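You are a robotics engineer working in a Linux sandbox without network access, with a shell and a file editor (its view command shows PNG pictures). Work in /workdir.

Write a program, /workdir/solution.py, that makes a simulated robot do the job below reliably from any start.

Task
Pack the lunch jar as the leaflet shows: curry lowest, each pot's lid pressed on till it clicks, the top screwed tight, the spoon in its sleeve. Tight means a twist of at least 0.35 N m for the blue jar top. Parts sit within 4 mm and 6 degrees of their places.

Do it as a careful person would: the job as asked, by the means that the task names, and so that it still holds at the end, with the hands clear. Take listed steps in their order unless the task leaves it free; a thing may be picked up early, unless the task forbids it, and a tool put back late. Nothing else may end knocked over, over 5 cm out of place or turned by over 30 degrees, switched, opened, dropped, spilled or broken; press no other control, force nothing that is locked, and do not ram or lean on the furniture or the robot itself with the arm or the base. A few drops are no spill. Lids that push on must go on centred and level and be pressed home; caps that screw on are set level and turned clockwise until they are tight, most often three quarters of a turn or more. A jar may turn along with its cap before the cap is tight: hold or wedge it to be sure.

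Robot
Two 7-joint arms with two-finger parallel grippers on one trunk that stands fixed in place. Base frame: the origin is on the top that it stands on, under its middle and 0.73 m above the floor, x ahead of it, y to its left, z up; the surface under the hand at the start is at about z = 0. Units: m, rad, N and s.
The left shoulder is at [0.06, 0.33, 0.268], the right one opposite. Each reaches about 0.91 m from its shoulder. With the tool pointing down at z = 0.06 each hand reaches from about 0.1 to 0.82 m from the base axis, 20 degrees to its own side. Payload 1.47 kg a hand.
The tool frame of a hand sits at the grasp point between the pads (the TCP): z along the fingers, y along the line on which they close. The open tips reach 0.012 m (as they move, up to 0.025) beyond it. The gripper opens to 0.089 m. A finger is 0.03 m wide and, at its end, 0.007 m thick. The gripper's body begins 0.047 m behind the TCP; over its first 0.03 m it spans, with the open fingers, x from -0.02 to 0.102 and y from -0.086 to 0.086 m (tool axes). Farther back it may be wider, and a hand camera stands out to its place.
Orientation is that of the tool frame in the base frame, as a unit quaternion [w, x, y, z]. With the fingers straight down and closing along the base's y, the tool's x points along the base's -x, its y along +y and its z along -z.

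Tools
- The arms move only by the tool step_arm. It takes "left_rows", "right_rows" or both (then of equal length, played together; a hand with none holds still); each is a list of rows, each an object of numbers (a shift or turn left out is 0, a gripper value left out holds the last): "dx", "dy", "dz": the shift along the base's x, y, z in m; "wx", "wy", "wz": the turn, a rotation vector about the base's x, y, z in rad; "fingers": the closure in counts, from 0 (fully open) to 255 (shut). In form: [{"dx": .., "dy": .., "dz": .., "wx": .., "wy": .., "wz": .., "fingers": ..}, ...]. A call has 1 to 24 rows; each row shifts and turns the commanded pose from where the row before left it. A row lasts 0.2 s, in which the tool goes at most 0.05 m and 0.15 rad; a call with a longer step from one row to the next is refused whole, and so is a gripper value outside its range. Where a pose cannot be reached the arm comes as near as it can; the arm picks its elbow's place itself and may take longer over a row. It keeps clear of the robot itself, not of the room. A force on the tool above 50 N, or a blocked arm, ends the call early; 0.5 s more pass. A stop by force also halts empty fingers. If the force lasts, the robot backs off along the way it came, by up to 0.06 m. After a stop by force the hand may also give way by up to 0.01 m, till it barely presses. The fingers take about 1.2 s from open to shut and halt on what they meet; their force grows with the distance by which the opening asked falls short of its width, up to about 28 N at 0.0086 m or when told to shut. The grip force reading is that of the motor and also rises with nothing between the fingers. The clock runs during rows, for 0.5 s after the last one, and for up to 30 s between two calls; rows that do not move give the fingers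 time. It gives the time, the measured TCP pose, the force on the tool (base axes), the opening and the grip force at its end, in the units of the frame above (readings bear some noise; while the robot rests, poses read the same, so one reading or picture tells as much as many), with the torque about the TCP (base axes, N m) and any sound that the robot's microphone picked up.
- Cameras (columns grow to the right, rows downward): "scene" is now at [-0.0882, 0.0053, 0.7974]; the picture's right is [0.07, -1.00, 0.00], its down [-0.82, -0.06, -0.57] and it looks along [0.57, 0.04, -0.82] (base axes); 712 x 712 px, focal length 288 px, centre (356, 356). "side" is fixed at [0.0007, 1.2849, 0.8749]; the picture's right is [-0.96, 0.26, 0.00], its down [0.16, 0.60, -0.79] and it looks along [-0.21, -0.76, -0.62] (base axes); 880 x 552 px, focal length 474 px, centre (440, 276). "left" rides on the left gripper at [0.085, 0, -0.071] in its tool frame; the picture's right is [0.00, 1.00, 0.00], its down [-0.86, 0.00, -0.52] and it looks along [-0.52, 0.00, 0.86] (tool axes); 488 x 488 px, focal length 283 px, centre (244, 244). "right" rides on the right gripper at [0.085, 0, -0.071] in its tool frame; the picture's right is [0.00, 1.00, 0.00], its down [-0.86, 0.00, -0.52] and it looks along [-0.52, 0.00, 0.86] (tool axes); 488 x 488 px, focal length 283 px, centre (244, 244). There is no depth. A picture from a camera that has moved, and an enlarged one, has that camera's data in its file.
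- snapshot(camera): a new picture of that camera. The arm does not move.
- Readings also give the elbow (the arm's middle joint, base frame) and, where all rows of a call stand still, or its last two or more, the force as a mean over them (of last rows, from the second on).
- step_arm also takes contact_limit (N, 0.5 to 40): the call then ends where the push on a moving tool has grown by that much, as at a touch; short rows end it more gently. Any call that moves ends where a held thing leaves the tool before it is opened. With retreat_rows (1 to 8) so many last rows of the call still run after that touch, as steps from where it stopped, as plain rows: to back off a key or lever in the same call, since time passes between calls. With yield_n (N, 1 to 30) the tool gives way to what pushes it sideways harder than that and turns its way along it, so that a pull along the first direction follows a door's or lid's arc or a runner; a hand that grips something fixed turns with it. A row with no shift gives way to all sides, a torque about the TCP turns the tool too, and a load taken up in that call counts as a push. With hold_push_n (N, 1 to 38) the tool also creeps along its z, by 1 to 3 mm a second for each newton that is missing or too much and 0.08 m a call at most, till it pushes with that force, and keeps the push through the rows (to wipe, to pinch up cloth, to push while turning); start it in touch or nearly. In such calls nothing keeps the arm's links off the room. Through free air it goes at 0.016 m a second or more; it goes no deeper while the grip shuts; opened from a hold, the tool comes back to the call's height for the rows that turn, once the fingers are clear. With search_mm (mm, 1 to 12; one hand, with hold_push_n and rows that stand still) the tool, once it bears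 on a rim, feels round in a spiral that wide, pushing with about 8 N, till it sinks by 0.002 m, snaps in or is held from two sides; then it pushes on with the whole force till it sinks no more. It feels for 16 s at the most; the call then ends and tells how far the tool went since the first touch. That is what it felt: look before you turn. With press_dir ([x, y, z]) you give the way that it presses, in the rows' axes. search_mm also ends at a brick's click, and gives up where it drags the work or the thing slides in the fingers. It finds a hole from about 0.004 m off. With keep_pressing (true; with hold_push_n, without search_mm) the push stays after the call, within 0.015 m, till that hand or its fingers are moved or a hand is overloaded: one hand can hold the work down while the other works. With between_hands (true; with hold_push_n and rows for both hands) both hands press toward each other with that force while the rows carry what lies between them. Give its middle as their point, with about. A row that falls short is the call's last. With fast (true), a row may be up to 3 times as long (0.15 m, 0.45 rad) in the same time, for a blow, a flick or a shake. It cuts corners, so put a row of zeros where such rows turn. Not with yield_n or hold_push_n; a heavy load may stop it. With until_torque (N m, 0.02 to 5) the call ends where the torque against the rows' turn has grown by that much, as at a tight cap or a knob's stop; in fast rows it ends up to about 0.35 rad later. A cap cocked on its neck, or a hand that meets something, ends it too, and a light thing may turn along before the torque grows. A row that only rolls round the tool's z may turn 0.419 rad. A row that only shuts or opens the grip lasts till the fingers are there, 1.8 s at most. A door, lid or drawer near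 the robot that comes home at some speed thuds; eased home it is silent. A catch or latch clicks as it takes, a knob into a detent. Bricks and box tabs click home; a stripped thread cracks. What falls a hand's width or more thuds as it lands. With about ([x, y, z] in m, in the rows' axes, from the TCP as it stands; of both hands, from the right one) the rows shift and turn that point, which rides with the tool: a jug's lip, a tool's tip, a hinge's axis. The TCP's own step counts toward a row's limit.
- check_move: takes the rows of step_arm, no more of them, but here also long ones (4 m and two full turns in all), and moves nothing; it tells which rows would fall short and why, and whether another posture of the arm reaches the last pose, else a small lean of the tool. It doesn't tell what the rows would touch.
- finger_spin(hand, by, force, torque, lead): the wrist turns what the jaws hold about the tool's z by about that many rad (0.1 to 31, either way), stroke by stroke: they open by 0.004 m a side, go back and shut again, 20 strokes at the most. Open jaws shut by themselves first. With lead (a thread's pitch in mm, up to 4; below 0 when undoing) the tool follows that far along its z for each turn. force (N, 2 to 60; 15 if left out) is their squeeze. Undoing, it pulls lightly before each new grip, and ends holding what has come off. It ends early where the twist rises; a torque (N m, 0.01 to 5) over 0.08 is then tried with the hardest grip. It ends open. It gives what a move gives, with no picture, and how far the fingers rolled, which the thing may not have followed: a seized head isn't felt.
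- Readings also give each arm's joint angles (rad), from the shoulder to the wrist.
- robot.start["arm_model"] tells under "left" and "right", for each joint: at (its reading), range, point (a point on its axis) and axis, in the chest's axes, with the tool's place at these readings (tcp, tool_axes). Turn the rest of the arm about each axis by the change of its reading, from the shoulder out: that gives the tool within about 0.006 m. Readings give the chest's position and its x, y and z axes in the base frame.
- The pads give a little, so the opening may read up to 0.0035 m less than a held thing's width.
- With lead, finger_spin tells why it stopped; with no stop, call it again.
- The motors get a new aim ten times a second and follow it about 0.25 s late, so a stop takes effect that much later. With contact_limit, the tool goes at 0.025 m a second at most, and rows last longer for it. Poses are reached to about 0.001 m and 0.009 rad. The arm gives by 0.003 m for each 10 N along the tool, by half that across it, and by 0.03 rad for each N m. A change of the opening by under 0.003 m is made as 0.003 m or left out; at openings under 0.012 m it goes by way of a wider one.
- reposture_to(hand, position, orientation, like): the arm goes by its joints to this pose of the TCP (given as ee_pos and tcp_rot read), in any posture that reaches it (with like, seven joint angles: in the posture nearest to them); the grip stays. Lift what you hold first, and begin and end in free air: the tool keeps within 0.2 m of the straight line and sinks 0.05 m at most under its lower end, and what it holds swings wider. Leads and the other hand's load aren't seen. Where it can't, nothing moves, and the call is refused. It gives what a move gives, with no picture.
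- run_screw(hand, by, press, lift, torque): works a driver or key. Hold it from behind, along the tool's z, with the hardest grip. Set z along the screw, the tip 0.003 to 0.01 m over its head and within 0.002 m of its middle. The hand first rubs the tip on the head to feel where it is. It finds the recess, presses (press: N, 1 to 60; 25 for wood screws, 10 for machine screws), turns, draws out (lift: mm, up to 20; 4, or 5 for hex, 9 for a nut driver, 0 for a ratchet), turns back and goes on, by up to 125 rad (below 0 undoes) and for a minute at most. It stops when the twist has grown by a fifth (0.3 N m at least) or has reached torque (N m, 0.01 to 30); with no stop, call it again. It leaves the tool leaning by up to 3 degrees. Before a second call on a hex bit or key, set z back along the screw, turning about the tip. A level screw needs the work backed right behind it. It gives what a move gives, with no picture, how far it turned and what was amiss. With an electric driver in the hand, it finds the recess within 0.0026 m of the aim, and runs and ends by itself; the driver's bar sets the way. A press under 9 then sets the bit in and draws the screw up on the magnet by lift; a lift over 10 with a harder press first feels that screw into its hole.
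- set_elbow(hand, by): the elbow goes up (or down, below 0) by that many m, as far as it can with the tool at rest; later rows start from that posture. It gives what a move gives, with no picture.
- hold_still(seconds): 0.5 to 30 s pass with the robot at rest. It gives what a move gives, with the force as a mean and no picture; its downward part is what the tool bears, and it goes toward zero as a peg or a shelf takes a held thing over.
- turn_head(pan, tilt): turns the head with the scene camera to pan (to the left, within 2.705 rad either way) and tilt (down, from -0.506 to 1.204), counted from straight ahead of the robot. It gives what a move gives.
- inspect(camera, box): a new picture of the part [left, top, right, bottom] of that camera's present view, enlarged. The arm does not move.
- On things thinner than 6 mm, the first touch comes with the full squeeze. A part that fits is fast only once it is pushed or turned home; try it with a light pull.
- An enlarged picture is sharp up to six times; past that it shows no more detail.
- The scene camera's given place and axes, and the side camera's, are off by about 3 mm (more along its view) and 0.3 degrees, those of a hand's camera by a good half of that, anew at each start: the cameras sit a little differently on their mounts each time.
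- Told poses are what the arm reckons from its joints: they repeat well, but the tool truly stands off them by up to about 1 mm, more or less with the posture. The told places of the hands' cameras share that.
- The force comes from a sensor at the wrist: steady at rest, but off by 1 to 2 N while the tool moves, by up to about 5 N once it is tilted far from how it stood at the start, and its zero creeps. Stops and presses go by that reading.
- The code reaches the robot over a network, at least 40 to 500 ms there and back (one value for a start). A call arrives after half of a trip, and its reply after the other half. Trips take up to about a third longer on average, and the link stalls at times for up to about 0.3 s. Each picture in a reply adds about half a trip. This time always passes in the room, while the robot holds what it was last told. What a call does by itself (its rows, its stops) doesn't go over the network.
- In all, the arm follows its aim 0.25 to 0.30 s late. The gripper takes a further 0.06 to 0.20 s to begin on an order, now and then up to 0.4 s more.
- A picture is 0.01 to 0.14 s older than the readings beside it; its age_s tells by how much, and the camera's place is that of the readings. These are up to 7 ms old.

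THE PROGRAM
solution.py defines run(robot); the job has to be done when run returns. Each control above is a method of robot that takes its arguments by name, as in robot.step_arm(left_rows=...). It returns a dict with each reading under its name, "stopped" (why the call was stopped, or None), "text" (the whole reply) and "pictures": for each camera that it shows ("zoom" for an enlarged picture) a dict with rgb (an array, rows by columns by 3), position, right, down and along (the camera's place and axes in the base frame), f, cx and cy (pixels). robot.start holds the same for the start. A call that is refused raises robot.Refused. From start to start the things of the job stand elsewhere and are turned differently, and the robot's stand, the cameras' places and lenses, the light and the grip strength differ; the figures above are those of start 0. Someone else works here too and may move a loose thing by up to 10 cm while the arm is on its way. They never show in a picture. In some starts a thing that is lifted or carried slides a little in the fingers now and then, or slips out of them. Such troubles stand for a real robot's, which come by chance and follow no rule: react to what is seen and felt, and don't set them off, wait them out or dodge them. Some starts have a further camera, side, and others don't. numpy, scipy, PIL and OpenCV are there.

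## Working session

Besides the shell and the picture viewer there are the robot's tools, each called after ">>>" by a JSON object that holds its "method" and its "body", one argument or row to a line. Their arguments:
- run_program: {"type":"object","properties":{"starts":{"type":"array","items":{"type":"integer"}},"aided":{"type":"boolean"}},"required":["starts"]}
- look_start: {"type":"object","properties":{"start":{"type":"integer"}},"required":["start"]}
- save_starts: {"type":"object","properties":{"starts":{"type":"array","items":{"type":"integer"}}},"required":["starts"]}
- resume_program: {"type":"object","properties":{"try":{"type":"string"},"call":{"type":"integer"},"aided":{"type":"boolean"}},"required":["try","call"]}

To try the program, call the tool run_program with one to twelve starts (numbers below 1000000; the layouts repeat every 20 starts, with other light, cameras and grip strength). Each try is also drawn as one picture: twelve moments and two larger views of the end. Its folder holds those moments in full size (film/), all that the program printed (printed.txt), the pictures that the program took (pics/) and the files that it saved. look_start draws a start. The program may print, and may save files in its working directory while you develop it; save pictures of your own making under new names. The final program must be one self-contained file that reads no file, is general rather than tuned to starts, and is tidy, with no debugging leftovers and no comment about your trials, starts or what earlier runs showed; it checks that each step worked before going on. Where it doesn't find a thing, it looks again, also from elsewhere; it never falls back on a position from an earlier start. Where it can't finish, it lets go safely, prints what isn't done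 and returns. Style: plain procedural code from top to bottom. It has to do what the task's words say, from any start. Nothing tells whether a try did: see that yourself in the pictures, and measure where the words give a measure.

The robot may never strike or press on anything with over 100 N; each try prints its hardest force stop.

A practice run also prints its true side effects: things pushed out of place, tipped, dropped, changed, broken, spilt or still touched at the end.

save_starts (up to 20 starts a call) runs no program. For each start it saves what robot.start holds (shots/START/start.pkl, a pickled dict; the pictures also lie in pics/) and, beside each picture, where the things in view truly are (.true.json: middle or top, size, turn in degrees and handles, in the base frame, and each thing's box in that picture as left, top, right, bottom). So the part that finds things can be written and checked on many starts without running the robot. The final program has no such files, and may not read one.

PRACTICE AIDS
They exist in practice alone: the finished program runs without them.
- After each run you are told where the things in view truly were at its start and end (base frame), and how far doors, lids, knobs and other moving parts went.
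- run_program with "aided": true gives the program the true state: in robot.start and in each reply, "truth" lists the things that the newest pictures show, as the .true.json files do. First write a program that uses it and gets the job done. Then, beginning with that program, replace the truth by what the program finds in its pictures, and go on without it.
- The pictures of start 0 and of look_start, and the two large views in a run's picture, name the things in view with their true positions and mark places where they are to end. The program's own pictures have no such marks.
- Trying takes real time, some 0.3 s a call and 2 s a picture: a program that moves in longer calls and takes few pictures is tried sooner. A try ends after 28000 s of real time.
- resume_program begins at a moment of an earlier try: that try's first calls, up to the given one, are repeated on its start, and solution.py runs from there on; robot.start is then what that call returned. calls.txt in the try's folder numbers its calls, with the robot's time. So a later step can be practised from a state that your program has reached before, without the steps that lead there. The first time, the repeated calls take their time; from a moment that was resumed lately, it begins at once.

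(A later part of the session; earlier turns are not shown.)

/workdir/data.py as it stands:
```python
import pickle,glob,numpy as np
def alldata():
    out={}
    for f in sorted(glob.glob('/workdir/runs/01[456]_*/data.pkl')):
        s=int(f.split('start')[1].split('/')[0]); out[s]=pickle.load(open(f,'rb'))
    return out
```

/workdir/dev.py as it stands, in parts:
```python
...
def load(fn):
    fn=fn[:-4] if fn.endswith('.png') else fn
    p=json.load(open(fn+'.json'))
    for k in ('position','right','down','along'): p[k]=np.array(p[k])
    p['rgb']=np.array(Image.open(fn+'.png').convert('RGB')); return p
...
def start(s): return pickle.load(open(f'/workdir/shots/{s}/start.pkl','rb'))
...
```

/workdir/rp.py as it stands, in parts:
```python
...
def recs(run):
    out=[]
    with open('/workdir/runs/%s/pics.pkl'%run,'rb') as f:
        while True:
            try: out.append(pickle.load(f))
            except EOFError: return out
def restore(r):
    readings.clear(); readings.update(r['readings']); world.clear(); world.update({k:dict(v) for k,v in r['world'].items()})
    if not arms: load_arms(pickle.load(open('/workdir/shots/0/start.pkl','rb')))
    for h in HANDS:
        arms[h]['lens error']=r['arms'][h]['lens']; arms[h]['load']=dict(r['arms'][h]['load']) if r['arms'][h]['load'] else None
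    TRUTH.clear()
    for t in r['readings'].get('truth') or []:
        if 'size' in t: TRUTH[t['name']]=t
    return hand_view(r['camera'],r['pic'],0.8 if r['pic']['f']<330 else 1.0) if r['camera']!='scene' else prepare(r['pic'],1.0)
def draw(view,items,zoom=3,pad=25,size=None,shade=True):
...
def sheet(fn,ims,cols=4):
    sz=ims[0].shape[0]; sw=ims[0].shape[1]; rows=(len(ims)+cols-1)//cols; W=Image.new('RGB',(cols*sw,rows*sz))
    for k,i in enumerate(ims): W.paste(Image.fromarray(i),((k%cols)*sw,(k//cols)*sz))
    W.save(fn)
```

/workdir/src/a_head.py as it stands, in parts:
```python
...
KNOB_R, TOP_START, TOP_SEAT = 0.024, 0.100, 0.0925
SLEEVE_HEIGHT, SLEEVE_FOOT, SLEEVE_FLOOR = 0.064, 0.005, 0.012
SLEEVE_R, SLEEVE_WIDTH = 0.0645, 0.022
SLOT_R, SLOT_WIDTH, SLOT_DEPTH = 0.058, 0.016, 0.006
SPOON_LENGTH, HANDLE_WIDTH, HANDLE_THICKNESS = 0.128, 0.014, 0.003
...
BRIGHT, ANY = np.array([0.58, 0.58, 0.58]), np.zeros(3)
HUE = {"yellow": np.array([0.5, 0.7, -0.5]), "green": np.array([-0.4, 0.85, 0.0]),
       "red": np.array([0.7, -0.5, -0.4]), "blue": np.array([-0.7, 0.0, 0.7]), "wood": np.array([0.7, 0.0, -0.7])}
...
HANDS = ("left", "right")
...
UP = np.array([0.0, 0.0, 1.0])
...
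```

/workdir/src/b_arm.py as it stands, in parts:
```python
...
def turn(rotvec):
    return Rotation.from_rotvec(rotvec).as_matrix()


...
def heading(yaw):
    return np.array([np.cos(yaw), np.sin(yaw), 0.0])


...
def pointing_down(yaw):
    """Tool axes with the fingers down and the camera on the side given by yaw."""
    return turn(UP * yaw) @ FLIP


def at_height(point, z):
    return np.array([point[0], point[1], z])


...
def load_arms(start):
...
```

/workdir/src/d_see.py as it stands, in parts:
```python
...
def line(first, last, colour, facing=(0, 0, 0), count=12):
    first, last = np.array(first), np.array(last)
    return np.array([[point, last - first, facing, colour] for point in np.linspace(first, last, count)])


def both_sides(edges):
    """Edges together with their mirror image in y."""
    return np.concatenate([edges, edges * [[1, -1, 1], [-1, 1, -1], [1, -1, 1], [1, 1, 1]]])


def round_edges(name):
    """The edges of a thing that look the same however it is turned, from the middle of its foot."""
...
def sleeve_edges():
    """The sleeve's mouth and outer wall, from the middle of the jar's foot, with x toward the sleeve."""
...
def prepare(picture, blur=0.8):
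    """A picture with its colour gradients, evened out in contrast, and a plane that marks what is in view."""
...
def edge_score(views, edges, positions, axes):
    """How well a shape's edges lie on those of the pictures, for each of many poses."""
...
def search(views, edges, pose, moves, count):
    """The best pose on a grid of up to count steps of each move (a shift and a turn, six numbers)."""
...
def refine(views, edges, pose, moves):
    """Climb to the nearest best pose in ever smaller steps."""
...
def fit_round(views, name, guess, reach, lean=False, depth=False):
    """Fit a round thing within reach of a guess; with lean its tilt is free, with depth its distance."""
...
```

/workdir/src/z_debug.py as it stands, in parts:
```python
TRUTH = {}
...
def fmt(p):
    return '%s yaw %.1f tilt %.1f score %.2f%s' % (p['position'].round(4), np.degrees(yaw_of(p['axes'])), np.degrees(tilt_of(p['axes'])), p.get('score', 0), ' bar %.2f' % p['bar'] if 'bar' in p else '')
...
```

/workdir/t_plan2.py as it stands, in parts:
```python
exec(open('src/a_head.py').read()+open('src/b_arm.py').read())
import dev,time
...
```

>>> {"method": "run_program", "body": {
  "starts": [0,102,9,112],
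  "aided": true
}}

```text
start 0: the program ran to its end; ended at 262 s after 143 calls; force stops 0; side effects: jar relish lid is still touched; picture: runs/018_start0/film.png
truly, at the start (base frame, m): lunch jar middle [0.265, -0.007, 0.064], turned -90.0 degrees; yellow curry pot middle [0.235, 0.125, 0.032], turned -90.0 degrees; green rice pot middle [0.355, 0.134, 0.03], turned 89.0 degrees; red relish pot middle [0.235, -0.145, 0.025], turned -90.0 degrees; lunch spoon middle [0.365, -0.264, 0.076], turned -90.0 degrees; yellow pot lid middle [0.235, 0.25, 0.019], turned -90.0 degrees; green pot lid middle [0.371, 0.268, 0.019], turned 39.0 degrees; red pot lid middle [0.235, -0.268, 0.019], turned -90.0 degrees; blue jar top middle [0.379, -0.156, 0.039], turned 175.0 degrees; lunch jar leaflet middle [0.567, 0.284, 0.133], turned -92.0 degrees; hand mill leaflet middle [0.577, -0.22, 0.133], turned -90.0 degrees; beech board middle [0.3, 0.0, 0.021], turned -90.0 degrees
truly, at the end (base frame, m): lunch jar middle [0.265, -0.007, 0.064], turned -90.0 degrees; yellow curry pot middle [0.264, 0.001, 0.04], turned -91.0 degrees; green rice pot middle [0.265, 0.0, 0.082], turned 179.0 degrees; red relish pot middle [0.235, -0.145, 0.025], turned -90.0 degrees; lunch spoon middle [0.365, -0.265, 0.076], turned -90.0 degrees; yellow pot lid middle [0.264, 0.001, 0.057], turned -90.0 degrees; green pot lid middle [0.265, 0.0, 0.097], turned 90.0 degrees; red pot lid middle [0.234, -0.146, 0.057], turned -90.0 degrees; blue jar top middle [0.379, -0.156, 0.039], turned 175.0 degrees; beech board middle [0.3, 0.0, 0.021], turned -90.0 degrees; hand mill leaflet middle [0.577, -0.22, 0.133], turned -90.0 degrees
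TROUBLE the red pot is not where it was

start 102: the program ran to its end; ended at 303 s after 183 calls; force stops 0; side effects: none; picture: runs/018_start102/film.png
truly, at the start (base frame, m): lunch jar middle [0.315, 0.043, 0.064], turned -90.0 degrees; yellow curry pot middle [0.285, 0.175, 0.032], turned -90.0 degrees; green rice pot middle [0.442, 0.078, 0.03], turned -24.0 degrees; red relish pot middle [0.285, -0.095, 0.025], turned -90.0 degrees; lunch spoon middle [0.415, -0.214, 0.076], turned -90.0 degrees; yellow pot lid middle [0.23, 0.286, 0.019], turned -170.0 degrees; green pot lid middle [0.457, 0.282, 0.019], turned 90.0 degrees; red pot lid middle [0.207, -0.223, 0.016], turned -79.0 degrees; blue jar top middle [0.439, -0.121, 0.039], turned -171.0 degrees; lunch jar leaflet middle [0.629, 0.314, 0.133], turned -90.0 degrees; beech board middle [0.35, 0.05, 0.021], turned -90.0 degrees; hand mill leaflet middle [0.627, -0.17, 0.133], turned -90.0 degrees
truly, at the end (base frame, m): lunch jar middle [0.315, 0.043, 0.064], turned -90.0 degrees; yellow curry pot middle [0.315, 0.051, 0.04], turned -138.0 degrees; green rice pot middle [0.316, 0.05, 0.082], turned 17.0 degrees; red relish pot middle [0.315, 0.049, 0.117], turned -139.0 degrees; lunch spoon middle [0.415, -0.214, 0.076], turned -90.0 degrees; yellow pot lid middle [0.315, 0.051, 0.057], turned -139.0 degrees; green pot lid middle [0.316, 0.05, 0.097], turned -139.0 degrees; red pot lid middle [0.315, 0.049, 0.127], turned -139.0 degrees; blue jar top middle [0.358, -0.069, 0.039], turned -171.0 degrees; hand mill leaflet middle [0.627, -0.17, 0.133], turned -90.0 degrees; beech board middle [0.35, 0.05, 0.021], turned -90.0 degrees
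TROUBLE the top is not where it was

start 9: the program ran to its end; ended at 173 s after 94 calls; force stops 0; side effects: jar rice lid is still touched; picture: runs/018_start9/film.png
truly, at the start (base frame, m): lunch jar middle [0.265, 0.093, 0.064], turned -90.0 degrees; yellow curry pot middle [0.235, 0.225, 0.032], turned -90.0 degrees; green rice pot middle [0.4, 0.202, 0.03], turned -145.0 degrees; red relish pot middle [0.235, -0.045, 0.025], turned -90.0 degrees; lunch spoon middle [0.365, -0.164, 0.076], turned -90.0 degrees; yellow pot lid middle [0.201, 0.408, 0.019], turned -54.0 degrees; green pot lid middle [0.341, 0.417, 0.019], turned -61.0 degrees; red pot lid middle [0.272, -0.182, 0.019], turned -69.0 degrees; blue jar top middle [0.365, -0.045, 0.039], turned -90.0 degrees; hand mill leaflet middle [0.577, -0.12, 0.133], turned -90.0 degrees; beech board middle [0.3, 0.1, 0.021], turned -90.0 degrees; teal t-shirt middle [0.121, 0.84, 0.022], its own corners (two of the hem, then the upper outer ends) [[0.071, 0.817, 0.003], [0.125, 0.846, 0.002], [0.154, 0.778, 0.001], [0.078, 0.955, 0.002]], the middle of its top edge [0.167, 0.875, 0.002], 22% lying open
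truly, at the end (base frame, m): lunch jar middle [0.265, 0.093, 0.064], turned -90.0 degrees; yellow curry pot middle [0.265, 0.101, 0.04], turned -172.0 degrees; green rice pot middle [0.4, 0.202, 0.03], turned -145.0 degrees; red relish pot middle [0.235, -0.045, 0.025], turned -90.0 degrees; lunch spoon middle [0.365, -0.164, 0.076], turned -90.0 degrees; yellow pot lid middle [0.265, 0.101, 0.057], turned 38.0 degrees; green pot lid middle [0.401, 0.201, 0.067], turned -90.0 degrees; red pot lid middle [0.272, -0.182, 0.019], turned -69.0 degrees; blue jar top middle [0.365, -0.045, 0.039], turned -90.0 degrees; beech board middle [0.3, 0.1, 0.021], turned -90.0 degrees; lunch jar leaflet middle [0.577, 0.32, 0.133], turned -90.0 degrees; hand mill leaflet middle [0.577, -0.12, 0.133], turned -90.0 degrees
TROUBLE the green pot is not where it was

start 112: the program ran to its end; ended at 66 s after 33 calls; force stops 0; side effects: none; picture: runs/018_start112/film.png
truly, at the start (base frame, m): lunch jar middle [0.364, -0.011, 0.064], turned 179.0 degrees; yellow curry pot middle [0.235, 0.125, 0.032], turned -90.0 degrees; green rice pot middle [0.362, 0.163, 0.03], turned -13.0 degrees; red relish pot middle [0.235, -0.145, 0.025], turned -90.0 degrees; lunch spoon middle [0.365, -0.264, 0.076], turned -90.0 degrees; yellow pot lid middle [0.21, 0.308, 0.019], turned 48.0 degrees; green pot lid middle [0.369, 0.292, 0.019], turned 67.0 degrees; red pot lid middle [0.255, -0.315, 0.019], turned 75.0 degrees; blue jar top middle [0.367, -0.168, 0.039], turned -90.0 degrees; hand mill leaflet middle [0.577, -0.22, 0.133], turned -90.0 degrees; beech board middle [0.3, 0.0, 0.021], turned -90.0 degrees; lunch jar leaflet middle [0.564, 0.288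, 0.133], turned -88.0 degrees
truly, at the end (base frame, m): lunch jar middle [0.364, -0.011, 0.064], turned 179.0 degrees; yellow curry pot middle [0.235, 0.125, 0.032], turned -90.0 degrees; green rice pot middle [0.362, 0.163, 0.03], turned -13.0 degrees; red relish pot middle [0.235, -0.145, 0.025], turned -90.0 degrees; lunch spoon middle [0.365, -0.264, 0.076], turned -90.0 degrees; yellow pot lid middle [0.21, 0.308, 0.019], turned 48.0 degrees; green pot lid middle [0.369, 0.292, 0.019], turned 67.0 degrees; red pot lid middle [0.255, -0.315, 0.019], turned 75.0 degrees; blue jar top middle [0.367, -0.168, 0.039], turned -90.0 degrees; lunch jar leaflet middle [0.564, 0.288, 0.133], turned -88.0 degrees; beech board middle [0.3, 0.0, 0.021], turned -90.0 degrees
TROUBLE the fingers met something at the yellow lid
```

```bash
cd /workdir && cut -c1-200 runs/018_start0/log.txt | tail -n +9
```

```text
5 7s plan over the jar right 0.5 [ 1.02 -0.25  0.    2.34 -0.    1.05 -1.98] tilt 0
12 22s calibrate right [264.6   0.4   0.4   1.1   0.8] res 0.21
12 22s sleeve [0.2646 0.0004 0.012 ] yaw -90.2 tilt 0.0 score 0.20 | err [-0.4  0.4 -0. ] true yaw -90 tilt 0
12 22s plan over the jar left 0.5 [ 1.02 -0.26  0.    2.35 -0.    1.05 -1.27] tilt 0
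21 42s calibrate left [265.4   0.9   0.1   1.8  -0.7] res 0.19
21 42s sleeve [0.2654 0.0009 0.012 ] yaw -90.2 tilt 0.0 score 0.23 | err [ 0.4  0.9 -0. ] true yaw -90 tilt 0
21 42s plan at the yellow lid right 2.7 [ 1.12  0.68  0.2   1.65 -0.18  0.81 -0.18] tilt 1
26 55s measure yellow lid [0.2344 0.25   0.0118] yaw -89.9 tilt 0.6 score 1.20 moved [ 1.9 -1.8 -0.2] | err [-0.5  0.1 -0.2] true yaw -90 tilt 0
28 58s measure yellow lid [0.2344 0.2497 0.0119] yaw -89.5 tilt 0.4 score 1.16 moved [-0.  -0.3  0.1] | err [-0.6 -0.3 -0.1] true yaw -90 tilt 0
32 66s load yellow lid 0.92 [-0.2  0.2 28.9] tilt [0.8 0.4] w 0.0141 | err [-0.6 -0.3  0.5] true yaw -89 tilt 0
32 66s plan at the yellow pot right 0.9 [ 1.21  0.28  0.    2.18 -0.    0.66 -0.37] tilt 1
35 71s load yellow lid 0.80 [-0.1  0.1 29.5] tilt [1.  0.4] w 0.0141 | err [-0.6 -0.6 -0.4] true yaw -90 tilt 0
35 71s measure yellow pot [0.2342 0.1253 0.012 ] yaw 0.0 tilt 0.0 score 1.01 moved [ 1.8 -1.3  0. ] | err [-0.8  0.3  0. ] true yaw -90 tilt 0
38 77s load yellow lid 0.79 [-0.6  0.1 29.5] tilt [0.9 0.4] w 0.0141 | err [-0.4 -0.2 -0.1] true yaw -90 tilt 0
38 77s still yellow pot [0.2354 0.1252 0.012 ] yaw 0.0 tilt 0.0 score 0.29 [ 1.3 -0.1  0. ]
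39 82s    step_arm ['stopped in row 15 (right hand): the force on the tool changed by as much as was asked; the'] [0.2344, 0.125, 0.0727] [-0.3, -0.3, 1.0]
39 82s lid short 0.0012 stopped in row 15 (right hand): the force on the tool changed by as much as was asked; the commanded pose now lies on the row's line, as far along as the tool got
41 84s plan at the yellow lid right 0.8 [ 1.21  0.29  0.    2.16 -0.    0.69 -0.37] tilt 0
45 88s measure yellow lid [0.2344 0.1252 0.043 ] yaw 91.1 tilt 0.5 score 1.16 moved [ 0.3 -0.1 -1. ] | err [-0.6  0.3 -0. ] true yaw -89 tilt 0
47 92s measure yellow lid [0.2349 0.1247 0.0433] yaw 91.2 tilt 0.4 score 1.06 moved [ 0.5 -0.5  0.3] | err [-0.1 -0.2  0.3] true yaw -89 tilt 0
49 99s    step_arm ['heard: snap'] [0.2357, 0.1264, 0.0675] [-0.2, 0.2, 18.3]
50 101s plan at the yellow lid right 0.8 [ 1.2   0.28  0.    2.16 -0.    0.69 -0.39] tilt 0
54 105s measure yellow lid [0.235  0.1261 0.0413] yaw 90.8 tilt 0.8 score 1.15 moved [ 0.1  1.4 -2. ] | err [ 0.   0.2 -0.7] true yaw -89 tilt 0
56 109s measure yellow lid [0.235  0.1263 0.0419] yaw 91.0 tilt 0.4 score 1.08 moved [-0.1  0.2  0.6] | err [-0.   0.4 -0.1] true yaw -89 tilt 0
61 118s weight 3.4000000000000004
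62 118s load yellow lid 0.89 [-0.4  0.2 31.1] tilt [0.4 0. ] w 0.0141 | err [-0.1 -0.3  0.1] true yaw -89 tilt 0
62 118s plan at the jar right 0.1 [ 1.01 -0.01  0.    2.53  0.01  0.61 -0.55] tilt 0
65 124s load yellow lid 0.95 [-0.1  0.5 31. ] tilt [0.1 0.3] w 0.0141 | err [ 0.1 -0.2  0.4] true yaw -90 tilt 0
65 124s measure jar [0.2644 0.0002 0.012 ] yaw 0.0 tilt 0.0 score 0.86 moved [-1.  -0.8  0. ] | err [-0.6  0.2  0. ] true yaw -90 tilt 0
68 128s load yellow lid 0.93 [-0.3  0.2 30.6] tilt [ 0.2 -0. ] w 0.0141 | err [ 0.2 -0.7  0.2] true yaw -91 tilt 0
68 128s still jar [0.2646 0.0001 0.012 ] yaw -90.2 tilt 0.0 score 0.82 [ 0.3 -0.   0. ]
71 140s pot short -0.0004 [0.264  0.0006 0.0826] None
73 143s plan at the green lid left 0.6 [ 0.19 -0.1   0.    2.8   0.02  0.44 -2.29] tilt 0
78 152s measure green lid [0.3712 0.2688 0.0122] yaw 39.0 tilt 0.7 score 1.18 moved [ 2.1 -0.7  0.2] | err [0.2 0.8 0.2] true yaw 39 tilt 0
80 155s measure green lid [0.3709 0.2688 0.0124] yaw 39.2 tilt 0.3 score 1.07 moved [-0.3 -0.1  0.2] | err [-0.1  0.7  0.4] true yaw 39 tilt 0
84 162s load green lid 0.96 [-0.1 -0.2 28.7] tilt [ 0.6 -0.3] w 0.0141 | err [0.  0.8 0.6] true yaw 39 tilt 0
84 162s plan at the green pot left 0.2 [ 0.58 -0.08  0.    2.66  0.02  0.56 -2.58] tilt 1
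87 166s load green lid 0.82 [ 0.1  0.  28.5] tilt [ 0.2 -0.4] w 0.0141 | err [0.7 0.3 0.8] true yaw 0 tilt 0
87 166s measure green pot [0.3554 0.1345 0.012 ] yaw 0.0 tilt 0.0 score 0.93 moved [ 3.4 -0.8  0. ] | err [0.4 0.5 0. ] true yaw 89 tilt 0
90 171s load green lid 0.86 [ 0.3  0.4 29.1] tilt [ 0.5 -0.3] w 0.0141 | err [0.1 1.  0.2] true yaw -1 tilt 0
90 171s still green pot [0.3548 0.1343 0.012 ] yaw 0.0 tilt 0.0 score 0.33 [-0.5 -0.2  0. ]
91 176s    step_arm ['stopped in row 15 (left hand): the force on the tool changed by as much as was asked; the '] [0.3557, 0.1345, 0.069] [0.0, -0.3, 0.1]
91 176s lid short 0.0019 stopped in row 15 (left hand): the force on the tool changed by as much as was asked; the commanded pose now lies on the row's line, as far along as the tool got
93 179s plan at the green lid left 0.2 [ 0.58 -0.07  0.    2.66 -0.    0.55 -2.56] tilt 0
97 183s measure green lid [0.3549 0.1349 0.0387] yaw 0.0 tilt 0.8 score 1.18 moved [-0.4  0.4 -1.3] | err [ 0.8  0.9 -0.3] true yaw 0 tilt 0
99 187s measure green lid [0.3548 0.1351 0.0395] yaw -0.0 tilt 0.2 score 1.09 moved [-0.1  0.1  0.8] | err [0.8 1.  0.5] true yaw 0 tilt 0
101 193s    step_arm ['heard: snap'] [0.3568, 0.1332, 0.0633] [-1.3, 1.3, 22.7]
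102 194s    step_arm ['stopped in row 3 (left hand): the held thing left the tool; the commanded pose is now the '] [0.3516, 0.1365, 0.0784] [0.0, 0.0, -0.4]
103 196s plan at the green lid left 0.2 [ 0.58 -0.08  0.    2.66 -0.    0.57 -2.56] tilt 0
107 200s measure green lid [0.3554 0.1346 0.0376] yaw -0.0 tilt 1.0 score 1.18 moved [ 0.6 -0.5 -1.9] | err [ 0.3  0.6 -0.4] true yaw 0 tilt 0
109 204s measure green lid [0.3554 0.1345 0.0382] yaw 0.3 tilt 0.0 score 1.10 moved [-0.  -0.   0.7] | err [0.4 0.5 0.2] true yaw 0 tilt 0
114 213s weight 2.85
115 213s load green lid 0.90 [-0.4  0.3 29.6] tilt [0.4 0.1] w 0.0141 | err [0.4 1.  0.6] true yaw 0 tilt 0
115 213s plan at the jar left 0.3 [ 1.01 -0.1   0.    2.5   0.01  0.74 -0.57] tilt 0
118 219s load green lid 0.77 [-0.5 -0.6 29.5] tilt [0.2 0.1] w 0.0141 | err [ 0.3  1.  -0. ] true yaw 90 tilt 0
118 219s measure jar [0.2655 0.0008 0.012 ] yaw 0.0 tilt 0.0 score 0.83 moved [1.1 0.6 0. ] | err [0.5 0.8 0. ] true yaw -90 tilt 0
121 223s load green lid 0.71 [-0.5 -0.2 29.3] tilt [0.3 0.1] w 0.0141 | err [0.8 1.4 0.4] true yaw 90 tilt 0
121 223s still jar [0.2656 0.0009 0.012 ] yaw -90.2 tilt 0.0 score 0.56 [0.1 0.1 0. ]
123 230s    step_arm ['stopped in row 7 (left hand): the force on the tool changed by as much as was asked; the c'] [0.2654, 0.0007, 0.1202] [0.1, -0.2, -3.0]
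123 230s pot short 0.0029 [0.2654 0.0007 0.1202] stopped in row 7 (left hand): the force on the tool changed by as much as was asked; the commanded pose now lies on the row's line, as far along as the
125 233s plan at the red lid left 2.5 [ 1.12  0.73  0.2   1.57 -0.15  0.83 -0.21] tilt 2
128 237s measure red lid [ 0.2354 -0.2667  0.0107] yaw -89.8 tilt 1.3 score 1.12 moved [ 3.4  1.2 -1.3] | err [ 0.4  1.1 -1.3] true yaw -90 tilt 0
130 240s measure red lid [ 0.2358 -0.267   0.0117] yaw -89.8 tilt 0.8 score 0.87 moved [ 0.4 -0.3  1. ] | err [ 0.7  0.9 -0.3] true yaw -90 tilt 0
134 247s load red lid 0.69 [ 0.  -0.6 29.8] tilt [2.  0.6] w 0.0141 | err [0.7 1.6 0.1] true yaw -90 tilt 0
134 247s plan at the red pot left 1.1 [ 1.22  0.35  0.    2.14  0.04  0.63 -0.38] tilt 2
137 252s load red lid 0.69 [-0.1 -0.5 30.2] tilt [2.2 0.8] w 0.0141 | err [0.1 1.1 0.2] true yaw -90 tilt 1
137 252s measure red pot [ 0.2354 -0.1441  0.012 ] yaw 0.0 tilt 0.0 score 0.91 moved [ 3.8 -0.8  0. ] | err [0.4 0.9 0. ] true yaw -90 tilt 0
140 259s load red lid 0.66 [-0.4 -0.6 29.9] tilt [2.1 0.9] w 0.0141 | err [1.  1.2 0.3] true yaw -90 tilt 1
140 259s still red pot [ 0.2357 -0.144   0.012 ] yaw 0.0 tilt 0.0 score 0.37 [0.3 0.2 0. ]
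142 261s load red lid 0.67 [-0.3 -0.6 30.2] tilt [1.9 1. ] w 0.0141 | err [0.9 1.1 0.4] true yaw -90 tilt 1
142 261s still red pot [ 0.2367 -0.144   0.012 ] yaw 0.0 tilt 0.0 score 0.11 [1.3 0.2 0. ]
```

```bash
cd /workdir && grep -n "sleeve\|calib\|top\|short\|weight\|heard\|stopped" runs/018_start102/log.txt | cut -c1-200; echo; tail -n +9 runs/018_start112/log.txt | cut -c1-200; echo; tail -n 12 runs/018_start9/log.txt | cut -c1-200
```

```text
1:5 6s found top [ 0.4316 -0.1199  0.012 ] yaw 0.0 tilt 0.0 score 1.01 | err [-7.4  1.1 -0.5] true yaw -171 tilt 0
10:12 20s calibrate right [315.   50.1   0.4   1.5  -0.5] res 0.08
11:12 20s sleeve [0.315  0.0501 0.012 ] yaw -164.2 tilt 0.0 score 0.19 | err [ 0.   0.1 -0. ] true yaw -90 tilt 0
13:21 39s calibrate left [314.6  50.3   0.6   1.    1.4] res 0.19
14:21 39s sleeve [0.3146 0.0503 0.012 ] yaw 41.1 tilt 0.0 score 0.15 | err [-0.4  0.3 -0. ] true yaw -90 tilt 0
24:39 76s    step_arm ['stopped in row 15 (right hand): the force on the tool changed by as much as was asked; the'] [0.285, 0.1742, 0.0769] [0.4, 0.2, 0.6]
25:39 76s lid short 0.0013 stopped in row 15 (right hand): the force on the tool changed by as much as was asked; the commanded pose now lies on the row's line, as far along as the tool got
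29:49 91s    step_arm ['heard: snap'] [0.2863, 0.1773, 0.0684] [-0.5, -0.3, 19.2]
33:61 108s weight 3.2899999999999996
40:71 126s pot short -0.0001 [0.3148 0.0501 0.0829] None
50:91 162s    step_arm ['stopped in row 12 (left hand): the force on the tool changed by as much as was asked; the '] [0.441, 0.0779, 0.0748] [-0.5, 0.2, -0.2]
51:91 162s lid short 0.0084 stopped in row 12 (left hand): the force on the tool changed by as much as was asked; the commanded pose now lies on the row's line, as far along as the tool got
55:101 177s    step_arm ['heard: snap'] [0.4434, 0.0768, 0.0645] [0.5, -0.3, 16.0]
59:113 195s weight 2.92
66:122 210s    step_arm ['stopped in row 8 (left hand): the force on the tool changed by as much as was asked; the c'] [0.316, 0.052, 0.1241] [0.1, -0.2, -2.2]
67:122 210s pot short 0.0028 [0.316  0.052  0.1241] stopped in row 8 (left hand): the force on the tool changed by as much as was asked; the commanded pose now lies on the row's line, as far along as 
79:142 243s    step_arm ['stopped in row 15 (left hand): the force on the tool changed by as much as was asked; the '] [0.2904, -0.0959, 0.0614] [-0.3, -0.3, 0.5]
80:142 243s lid short 0.0016 stopped in row 15 (left hand): the force on the tool changed by as much as was asked; the commanded pose now lies on the row's line, as far along as the tool got
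84:152 258s    step_arm ['heard: snap'] [0.2864, -0.0964, 0.0547] [-0.4, 1.3, 20.0]
88:164 275s weight 2.03
95:173 288s    step_arm ['stopped in row 7 (left hand): the force on the tool changed by as much as was asked; the c'] [0.3142, 0.0488, 0.1512] [-0.3, 0.1, -1.5]
96:173 288s pot short 0.0032 [0.3142 0.0488 0.1512] stopped in row 7 (left hand): the force on the tool changed by as much as was asked; the commanded pose now lies on the row's line, as far along as 
97:175 291s plan at the top right 0.5 [ 0.51  0.12  0.    2.4  -0.    0.62 -1.06] tilt 0
98:180 299s measure top [ 0.4391 -0.1206  0.012 ] yaw 0.0 tilt 0.0 score 1.06 moved [ 7.5 -0.8  0. ] | err [ 0.1  0.4 -0.5] true yaw -171 tilt 0
99:182 302s measure top [ 0.443 -0.121  0.012] yaw 0.0 tilt 0.0 score 0.08 moved [ 3.9 -0.4  0. ] | err [ 67.  -40.   -0.5] true yaw -170 tilt 0

5 6s plan over the jar right 0.4 [ 0.81 -0.08  0.    2.16 -0.    1.06 -1.19] tilt 0
12 24s calibrate right [370.4  -9.8  -0.2   0.8   1.6] res 0.20
12 24s sleeve [ 0.3704 -0.0098  0.012 ] yaw 179.6 tilt 0.0 score 0.28 | err [-0.6  1.3  0. ] true yaw 179 tilt 0
12 24s plan over the jar left 0.5 [ 0.83 -0.02  0.    2.1  -0.    1.06 -1.45] tilt 0
21 44s calibrate left [370.6 -10.2   0.9  -0.9  -0.1] res 0.13
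21 44s sleeve [ 0.3706 -0.0102  0.012 ] yaw 178.8 tilt 0.0 score 0.22 | err [-0.4  0.9  0. ] true yaw 179 tilt 0
21 44s plan at the yellow lid right 11.3 [ 1.18  0.86  0.2   1.33 -0.07  0.97 -2.62] tilt 5
26 57s measure yellow lid [0.2095 0.3094 0.0099] yaw 48.0 tilt 3.8 score 1.02 moved [ 5.2  1.2 -2.1] | err [-1.   1.2 -2.2] true yaw 48 tilt 0
28 60s measure yellow lid [0.2093 0.3092 0.0101] yaw 48.3 tilt 3.0 score 1.03 moved [-0.2 -0.2  0.3] | err [-1.   1.  -1.9] true yaw 48 tilt 0

71 134s load yellow lid 0.71 [ 1.   1.2 29.9] tilt [ 0.4 -0.5] w 0.014 | err [-0.4 -1.5  0.6] true yaw 38 tilt 0
71 134s still jar [0.2654 0.0989 0.012 ] yaw 37.8 tilt 0.0 score 0.75 [-0.  0.  0.]
74 143s pot short 0.0007 [0.2637 0.0996 0.0837] None
76 146s plan at the green lid left 0.5 [-0.29 -0.14  0.    2.84 -0.03  0.46 -1.33] tilt 1
81 155s measure green lid [0.3413 0.4168 0.0118] yaw -60.6 tilt 1.2 score 0.96 moved [-4.1 -0.7 -0.2] | err [ 0.3 -0.4 -0.2] true yaw -61 tilt 0
83 158s measure green lid [0.3408 0.4168 0.0122] yaw -60.9 tilt 0.6 score 0.77 moved [-0.5  0.   0.4] | err [-0.2 -0.3  0.2] true yaw -61 tilt 0
87 164s load green lid 0.51 [ 0.4  0.4 30.2] tilt [1.2 0.4] w 0.014 | err [-0.1 -1.   0.1] true yaw -61 tilt 0
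87 164s plan at the green pot left 0.2 [ 0.35 -0.04  0.    2.62  0.04  0.56 -1.25] tilt 1
90 168s load green lid 0.63 [-0.6 -0.1 29.7] tilt [-0.9  1.1] w 0.014 | err [ 0.1 -0.1  0.6] true yaw -90 tilt 3
90 168s measure green pot [0.4001 0.2015 0.012 ] yaw 0.0 tilt 0.0 score 0.81 moved [-2.6 -0.4  0. ] | err [ 0.1 -0.5  0. ] true yaw -145 tilt 0
93 172s load green lid 0.72 [-0.2 -0.1 30. ] tilt [-0.7  1.1] w 0.014 | err [-0.2 -0.4 -0.3] true yaw -90 tilt 0
93 172s still green pot [0.4009 0.2007 0.012 ] yaw 0.0 tilt 0.0 score 0.16 [ 0.8 -0.8  0. ]
```

```bash
cd /workdir && cat > t5.py <<'E'
from rp import *
ims=[]
for run in ('018_start102','018_start9'):
    R=recs(run)
    for r in [r for r in R if r['camera'] in HANDS][(1 if run.endswith('9') else 0):][:6]:
        v=restore(r); t=TRUTH['lunch jar']; ya=np.radians(t['yaw'])
        p={'position':at_height(np.array(t['centre'])-0.007*heading(ya),0.012),'axes':turn(UP*ya)}
        ims.append(draw(v,[(np.concatenate([sleeve_edges(),round_edges('jar')[::4]]),p)],size=400))
sheet('pics/m.png',ims,4)
E
python t5.py
```

```text
(no output)
```

View /workdir/pics/m.png

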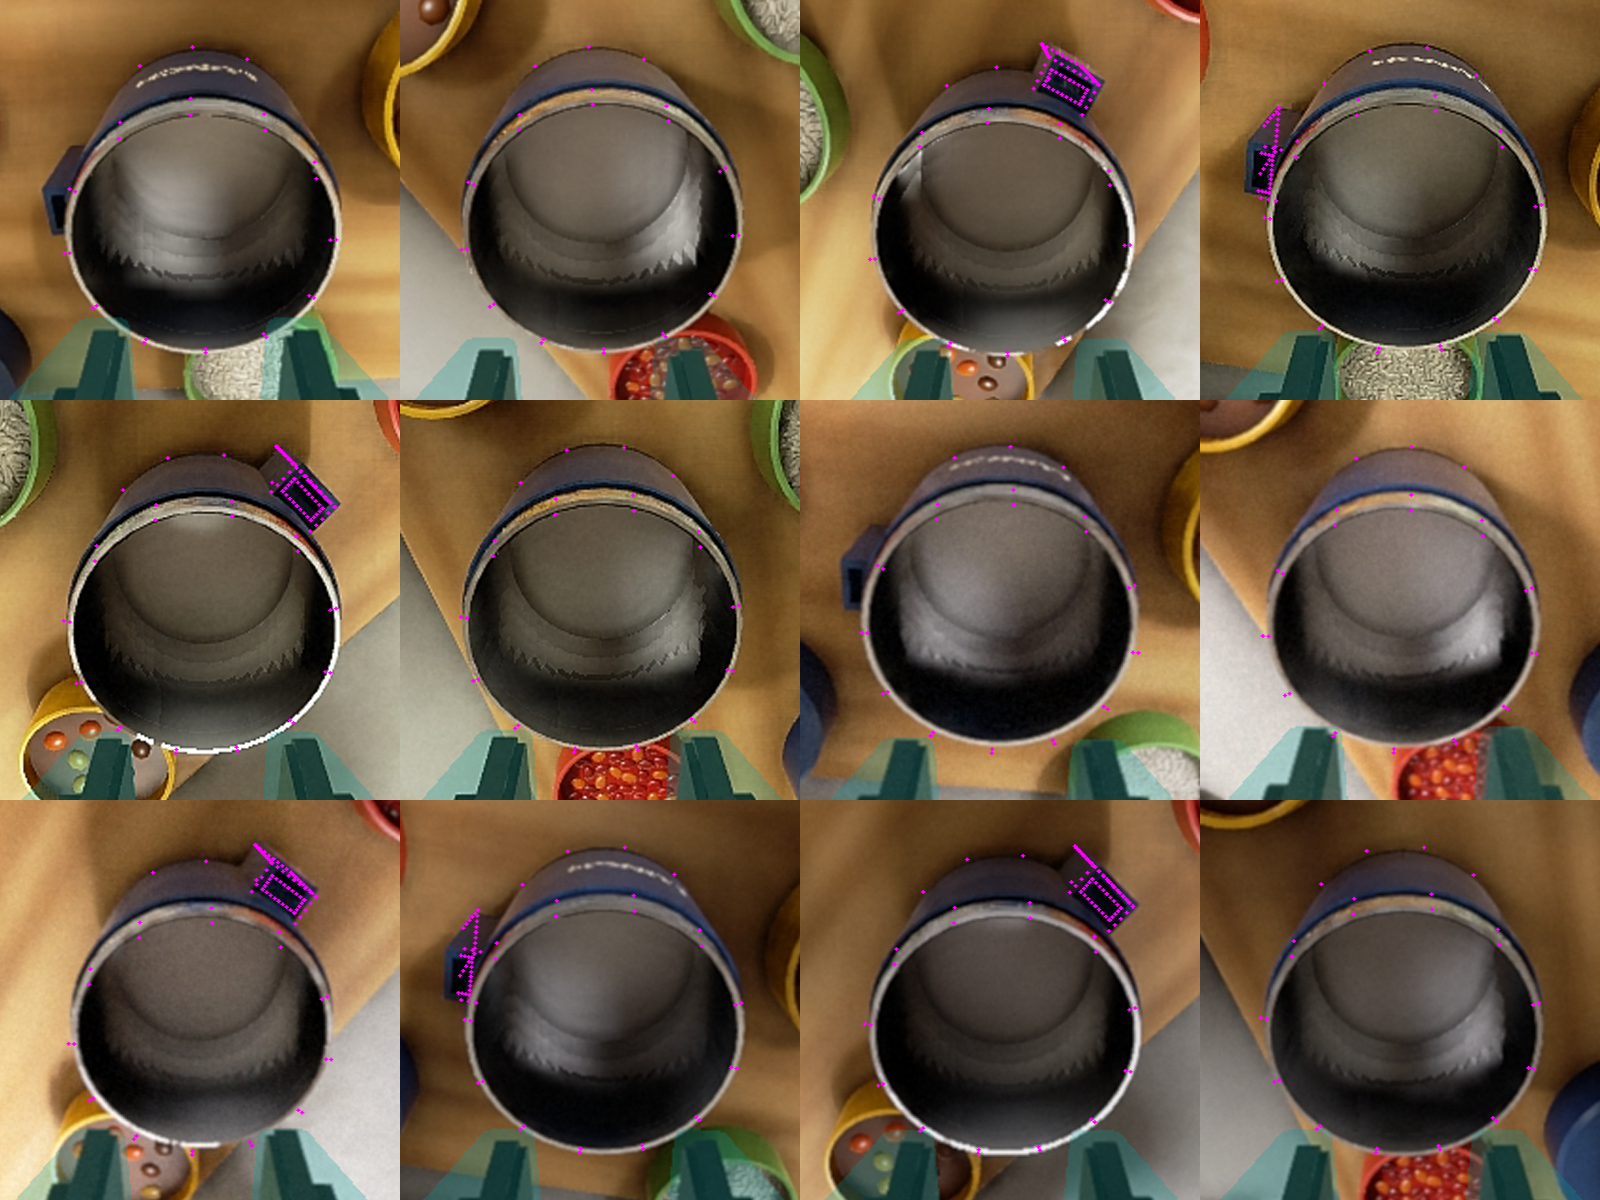

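```bash
cd /workdir && cat > t6.py <<'E'
from rp import *
from data import alldata
load_arms(pickle.load(open('/workdir/shots/0/start.pkl','rb')))
A=alldata(); S=[]
for s,D in A.items():
    for d in D[2:]:
        if d['tag'].startswith('jar') or 'jar' in d['tag']:
            t=d['truth'].get('lunch jar')
            if not t: continue
            ya=np.radians(t['yaw']); p={'position':at_height(np.array(t['centre'])-0.007*heading(ya),0.012),'axes':turn(UP*ya)}
            v=prepare(d['pic']); f=fit_round([v],'jar',p,0.004,depth=True)
            v['position']=v['position']-(f['position']-p['position'])
            S.append((s,d['tag'],d['hand'],v,p))
print(len(S), S[0][1])
pickle.dump(S,open('jarviews.pkl','wb'))
def scan(name,mk,vals,minfacing=0.02):
    out=[]
    for x in vals:
        e=mk(x); sc=[]
        for s,tag,h,v,p in S:
            if (v['position']-p['position'])@p['axes'][:,0]>0.075: sc.append(edge_score([v],e,p['position'][None],p['axes'])[0])
        out.append(np.mean(sc))
    print(name,len(sc),' '.join('%.1f:%.2f'%(x*1000,o) for x,o in zip(vals,out)))
T=0.064
scan('slot near',lambda x: both_sides(line((x,0,T),(x,.007,T),-BRIGHT,count=5)),np.arange(.057,.067,.001))
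scan('slot far',lambda x: both_sides(line((x,.007,T),(x,0,T),-BRIGHT,count=5)),np.arange(.051,.060,.001))
scan('slot side',lambda x: both_sides(line((.062,x,T),(.057,x,T),-BRIGHT,count=5)),np.arange(.005,.012,.001))
scan('top side',lambda x: both_sides(line((.065,x,T),(.058,x,T),HUE['blue'],count=5)),np.arange(.008,.015,.001))
scan('top front',lambda x: both_sides(line((x,0,T),(x,.010,T),HUE['blue'],count=5)),np.arange(.061,.071,.001))
scan('foot',lambda x: both_sides(line((.066,0,x),(.066,.010,x),HUE['blue'],count=5)),np.arange(0,.02,.002))
E
python t6.py
```

```text
154 lunch jar
slot near 34 57.0:-0.06 58.0:-0.14 59.0:-0.14 60.0:-0.11 61.0:0.01 62.0:0.75 63.0:0.88 64.0:0.30 65.0:0.39 66.0:0.65 67.0:0.32
slot far 34 51.0:0.70 52.0:0.75 53.0:0.13 54.0:-0.03 55.0:-0.04 56.0:0.07 57.0:0.58 58.0:0.42 59.0:0.11
slot side 34 5.0:-0.08 6.0:0.17 7.0:0.56 8.0:0.53 9.0:0.27 10.0:0.37 11.0:0.50
top side 34 8.0:0.11 9.0:0.11 10.0:0.32 11.0:0.46 12.0:0.35 13.0:0.20 14.0:0.08
top front 34 61.0:-0.11 62.0:0.16 63.0:0.25 64.0:0.08 65.0:0.29 66.0:0.48 67.0:0.30 68.0:0.20 69.0:0.24 70.0:0.18
foot 34 0.0:0.36 2.0:0.38 4.0:0.40 6.0:0.40 8.0:0.39 10.0:0.36 12.0:0.33 14.0:0.31 16.0:0.30 18.0:0.29
```

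```bash
cd /workdir; ls runs/011_start0 runs/011_start0/pics | head -80; cat runs/011_start0/printed.txt | cut -c1-220 | tail -40
```

```text
runs/011_start0:
calls.txt
closed_right.json
closed_right.png
film
film.png
pics
printed.txt
solution.py
sp0_right.json
sp0_right.png
sp1_right.json
sp1_right.png
sp2_right.json
sp2_right.png
sp3_right.json
sp3_right.png
sp4_right.json
sp4_right.png
sp4_zoom.json
sp4_zoom.png
sp5_right.json
sp5_right.png
sp6_right.json
sp6_right.png

runs/011_start0/pics:
232_right.json
232_right.png
237_right.json
237_right.png
240_right.json
240_right.png
242_scene.json
242_scene.png
243_right.json
243_right.png
245_scene.json
245_scene.png
246_right.json
246_right.png
249_scene.json
249_scene.png
250_right.json
250_right.png
251_zoom.json
251_zoom.png
253_scene.json
253_scene.png
254_right.json
254_right.png
257_scene.json
257_scene.png
258_right.json
258_right.png
[1.286, -0.276, -0.251, 2.334, -0.079, 1.075, 0.935] [0.001, 0.997, 0.072, 0.001]
-2.9974076750704852
[0.565, -0.593, -0.33, 2.513, -0.195, 1.211, 1.936] [-0.0341, -0.41, 0.539]
down 252.0 [0.3651, -0.2761, 0.125] F [-0.2, 0.0, 0.5] T [0.0, -0.02, 0.0] w 0.0556 0.0 []
grip 254.3 [0.3652, -0.276, 0.1252] F [-0.2, -0.2, 0.7] T [0.04, -0.02, 0.01] w 0.0336 27.8 []
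    [('h spoon', [0.365, -0.265, 0.076], -90.0, 0)]
lift 256.7 [0.3649, -0.2761, 0.2153] F [0.1, 0.2, -0.1] T [-0.02, 0.02, -0.01] w 0.0336 28.0 []
    [('h spoon', [0.365, -0.265, 0.166], -90.0, 0)]
over 262.4 [0.2639, -0.0687, 0.1925] F [-0.2, -0.1, 0.2] T [0.02, -0.02, 0.0] w 0.0336 27.4 []
    [('h spoon', [0.265, -0.057, 0.143], -92.0, 0)]
in 265.3 [0.2645, -0.0688, 0.1906] F [-0.1, 0.0, 0.2] T [0.02, -0.01, 0.0] w 0.0336 28.0 ["stopped in row 1 (right hand): the force on the tool changed by as much as was asked; the commanded pose now lies on the row's li
    [('h spoon', [0.265, -0.058, 0.142], -92.0, 1)]
open 267.9 [0.2636, -0.069, 0.1909] F [-0.3, 0.2, 0.0] T [-0.02, -0.04, 0.0] w 0.0496 0.2 []
    [('nch jar', [0.266, -0.007, 0.064], -92.0, 0), ('h spoon', [0.264, -0.059, 0.088], -92.0, 2)]
```

```bash
cd /workdir && cat > t6.py <<'E'
from rp import *
S=pickle.load(open('jarviews.pkl','rb'))
S=[x for x in S if (x[3]['position']-x[4]['position'])@x[4]['axes'][:,0]>0.03]
print(len(S), np.array([(x[3]['position']-x[4]['position'])@x[4]['axes'] for x in S])[:12].round(3))
def sc(e): return np.mean([edge_score([v],e,p['position'][None],p['axes'])[0] for s,tag,h,v,p in S])
def slot(near,far,half,T): return both_sides(np.concatenate([line((near,0,T),(near,half,T),-BRIGHT,count=5),line((near,half,T),(far,half,T),-BRIGHT,count=5),line((far,half,T),(far,0,T),-BRIGHT,count=5)]))
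from scipy.optimize import minimize
for T in (.060,.062,.064,.066,.068):
    r=minimize(lambda x:-sc(slot(*(x/1000),T)),[62.6,57.4,7.5],method='Nelder-Mead',options=dict(xatol=.05,fatol=.002,initial_simplex=np.array([62.6,57.4,7.5])+np.vstack([np.zeros(3),0.6*np.eye(3)])))
    print(T,r.x.round(1),round(r.fun,3))
E
python t6.py; python - <<'E'
from PIL import Image
im=Image.open('/workdir/runs/011_start0/sp4_zoom.png'); print(im.size)
E
cat runs/011_start0/sp4_zoom.json
```

```text
65 [[ 0.068  0.048  0.279]
 [ 0.082  0.018  0.278]
 [ 0.117  0.152  0.235]
 [ 0.064  0.058  0.28 ]
 [ 0.07   0.048  0.282]
 [ 0.121  0.183  0.238]
 [ 0.072  0.043  0.28 ]
 [ 0.077  0.04   0.278]
 [ 0.073  0.141  0.234]
 [ 0.082 -0.014  0.277]
 [ 0.073 -0.045  0.281]
 [ 0.062  0.057  0.28 ]]
0.06 [62.2 56.8  9.2] -0.502
0.062 [62.3 57.1  6.7] -0.606
0.064 [62.5 57.5  7.2] -0.724
0.066 [62.6 57.7  7.3] -0.704
0.068 [62.7 57.8  7.2] -0.599
(488, 488)
{"position": [0.2615, -0.1535, 0.2623], "right": [-0.9995, 0.0302, 0.0005], "down": [0.0261, 0.8557, 0.5169], "along": [0.0153, 0.5167, -0.8561], "f": 1535.9, "cx": 244.0, "cy": 352.4, "age_s": 0.048}
```

```bash
cd /workdir && python - <<'E'
p='src/a_head.py'; s=open(p).read()
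s=s.replace("SLEEVE_HEIGHT, SLEEVE_FOOT, SLEEVE_FLOOR = 0.064, 0.005, 0.012","SLEEVE_HEIGHT, SLEEVE_FOOT, SLEEVE_FLOOR = 0.065, 0.008, 0.012")
s=s.replace("SLEEVE_R, SLEEVE_WIDTH = 0.0645, 0.022","SLEEVE_R, SLEEVE_WIDTH = 0.066, 0.022").replace("SLOT_R, SLOT_WIDTH, SLOT_DEPTH = 0.058, 0.016, 0.006","SLOT_R, SLOT_WIDTH, SLOT_DEPTH = 0.060, 0.015, 0.005")
open(p,'w').write(s)
E
cat > t7.py <<'E'
from rp import *
def loadpic(f):
    d=json.load(open(f+'.json')); d['rgb']=np.array(Image.open(f+'.png').convert('RGB')); return d
ims=[]
for f,b in (('sp4_zoom',1.0),('sp4_right',0.8),('sp5_right',.8)):
    v=prepare(loadpic('runs/011_start0/'+f),b)
    v['position']=v['position']-pointing_down(-np.pi/2)@np.array([.4,1.1,.8])/1000
    p={'position':np.array([.266,0,.012]),'axes':turn(UP*np.radians(-92))}
    q=refine([v],sleeve_edges(),search([v],sleeve_edges(),p,[.0005*X,.0005*Y],8),[.0005*X,.0005*Y]); print(fmt(q))
    ims.append(draw(v,[(sleeve_edges(),q)],size=580,pad=15))
sheet('pics/m.png',ims,3)
E
python t7.py
```

```text
[0.2655 0.0004 0.012 ] yaw -92.0 tilt 0.0 score 0.64
[0.2651 0.0006 0.012 ] yaw -92.0 tilt 0.0 score 0.55
[ 0.2652 -0.0023  0.012 ] yaw -92.0 tilt 0.0 score 0.42
```

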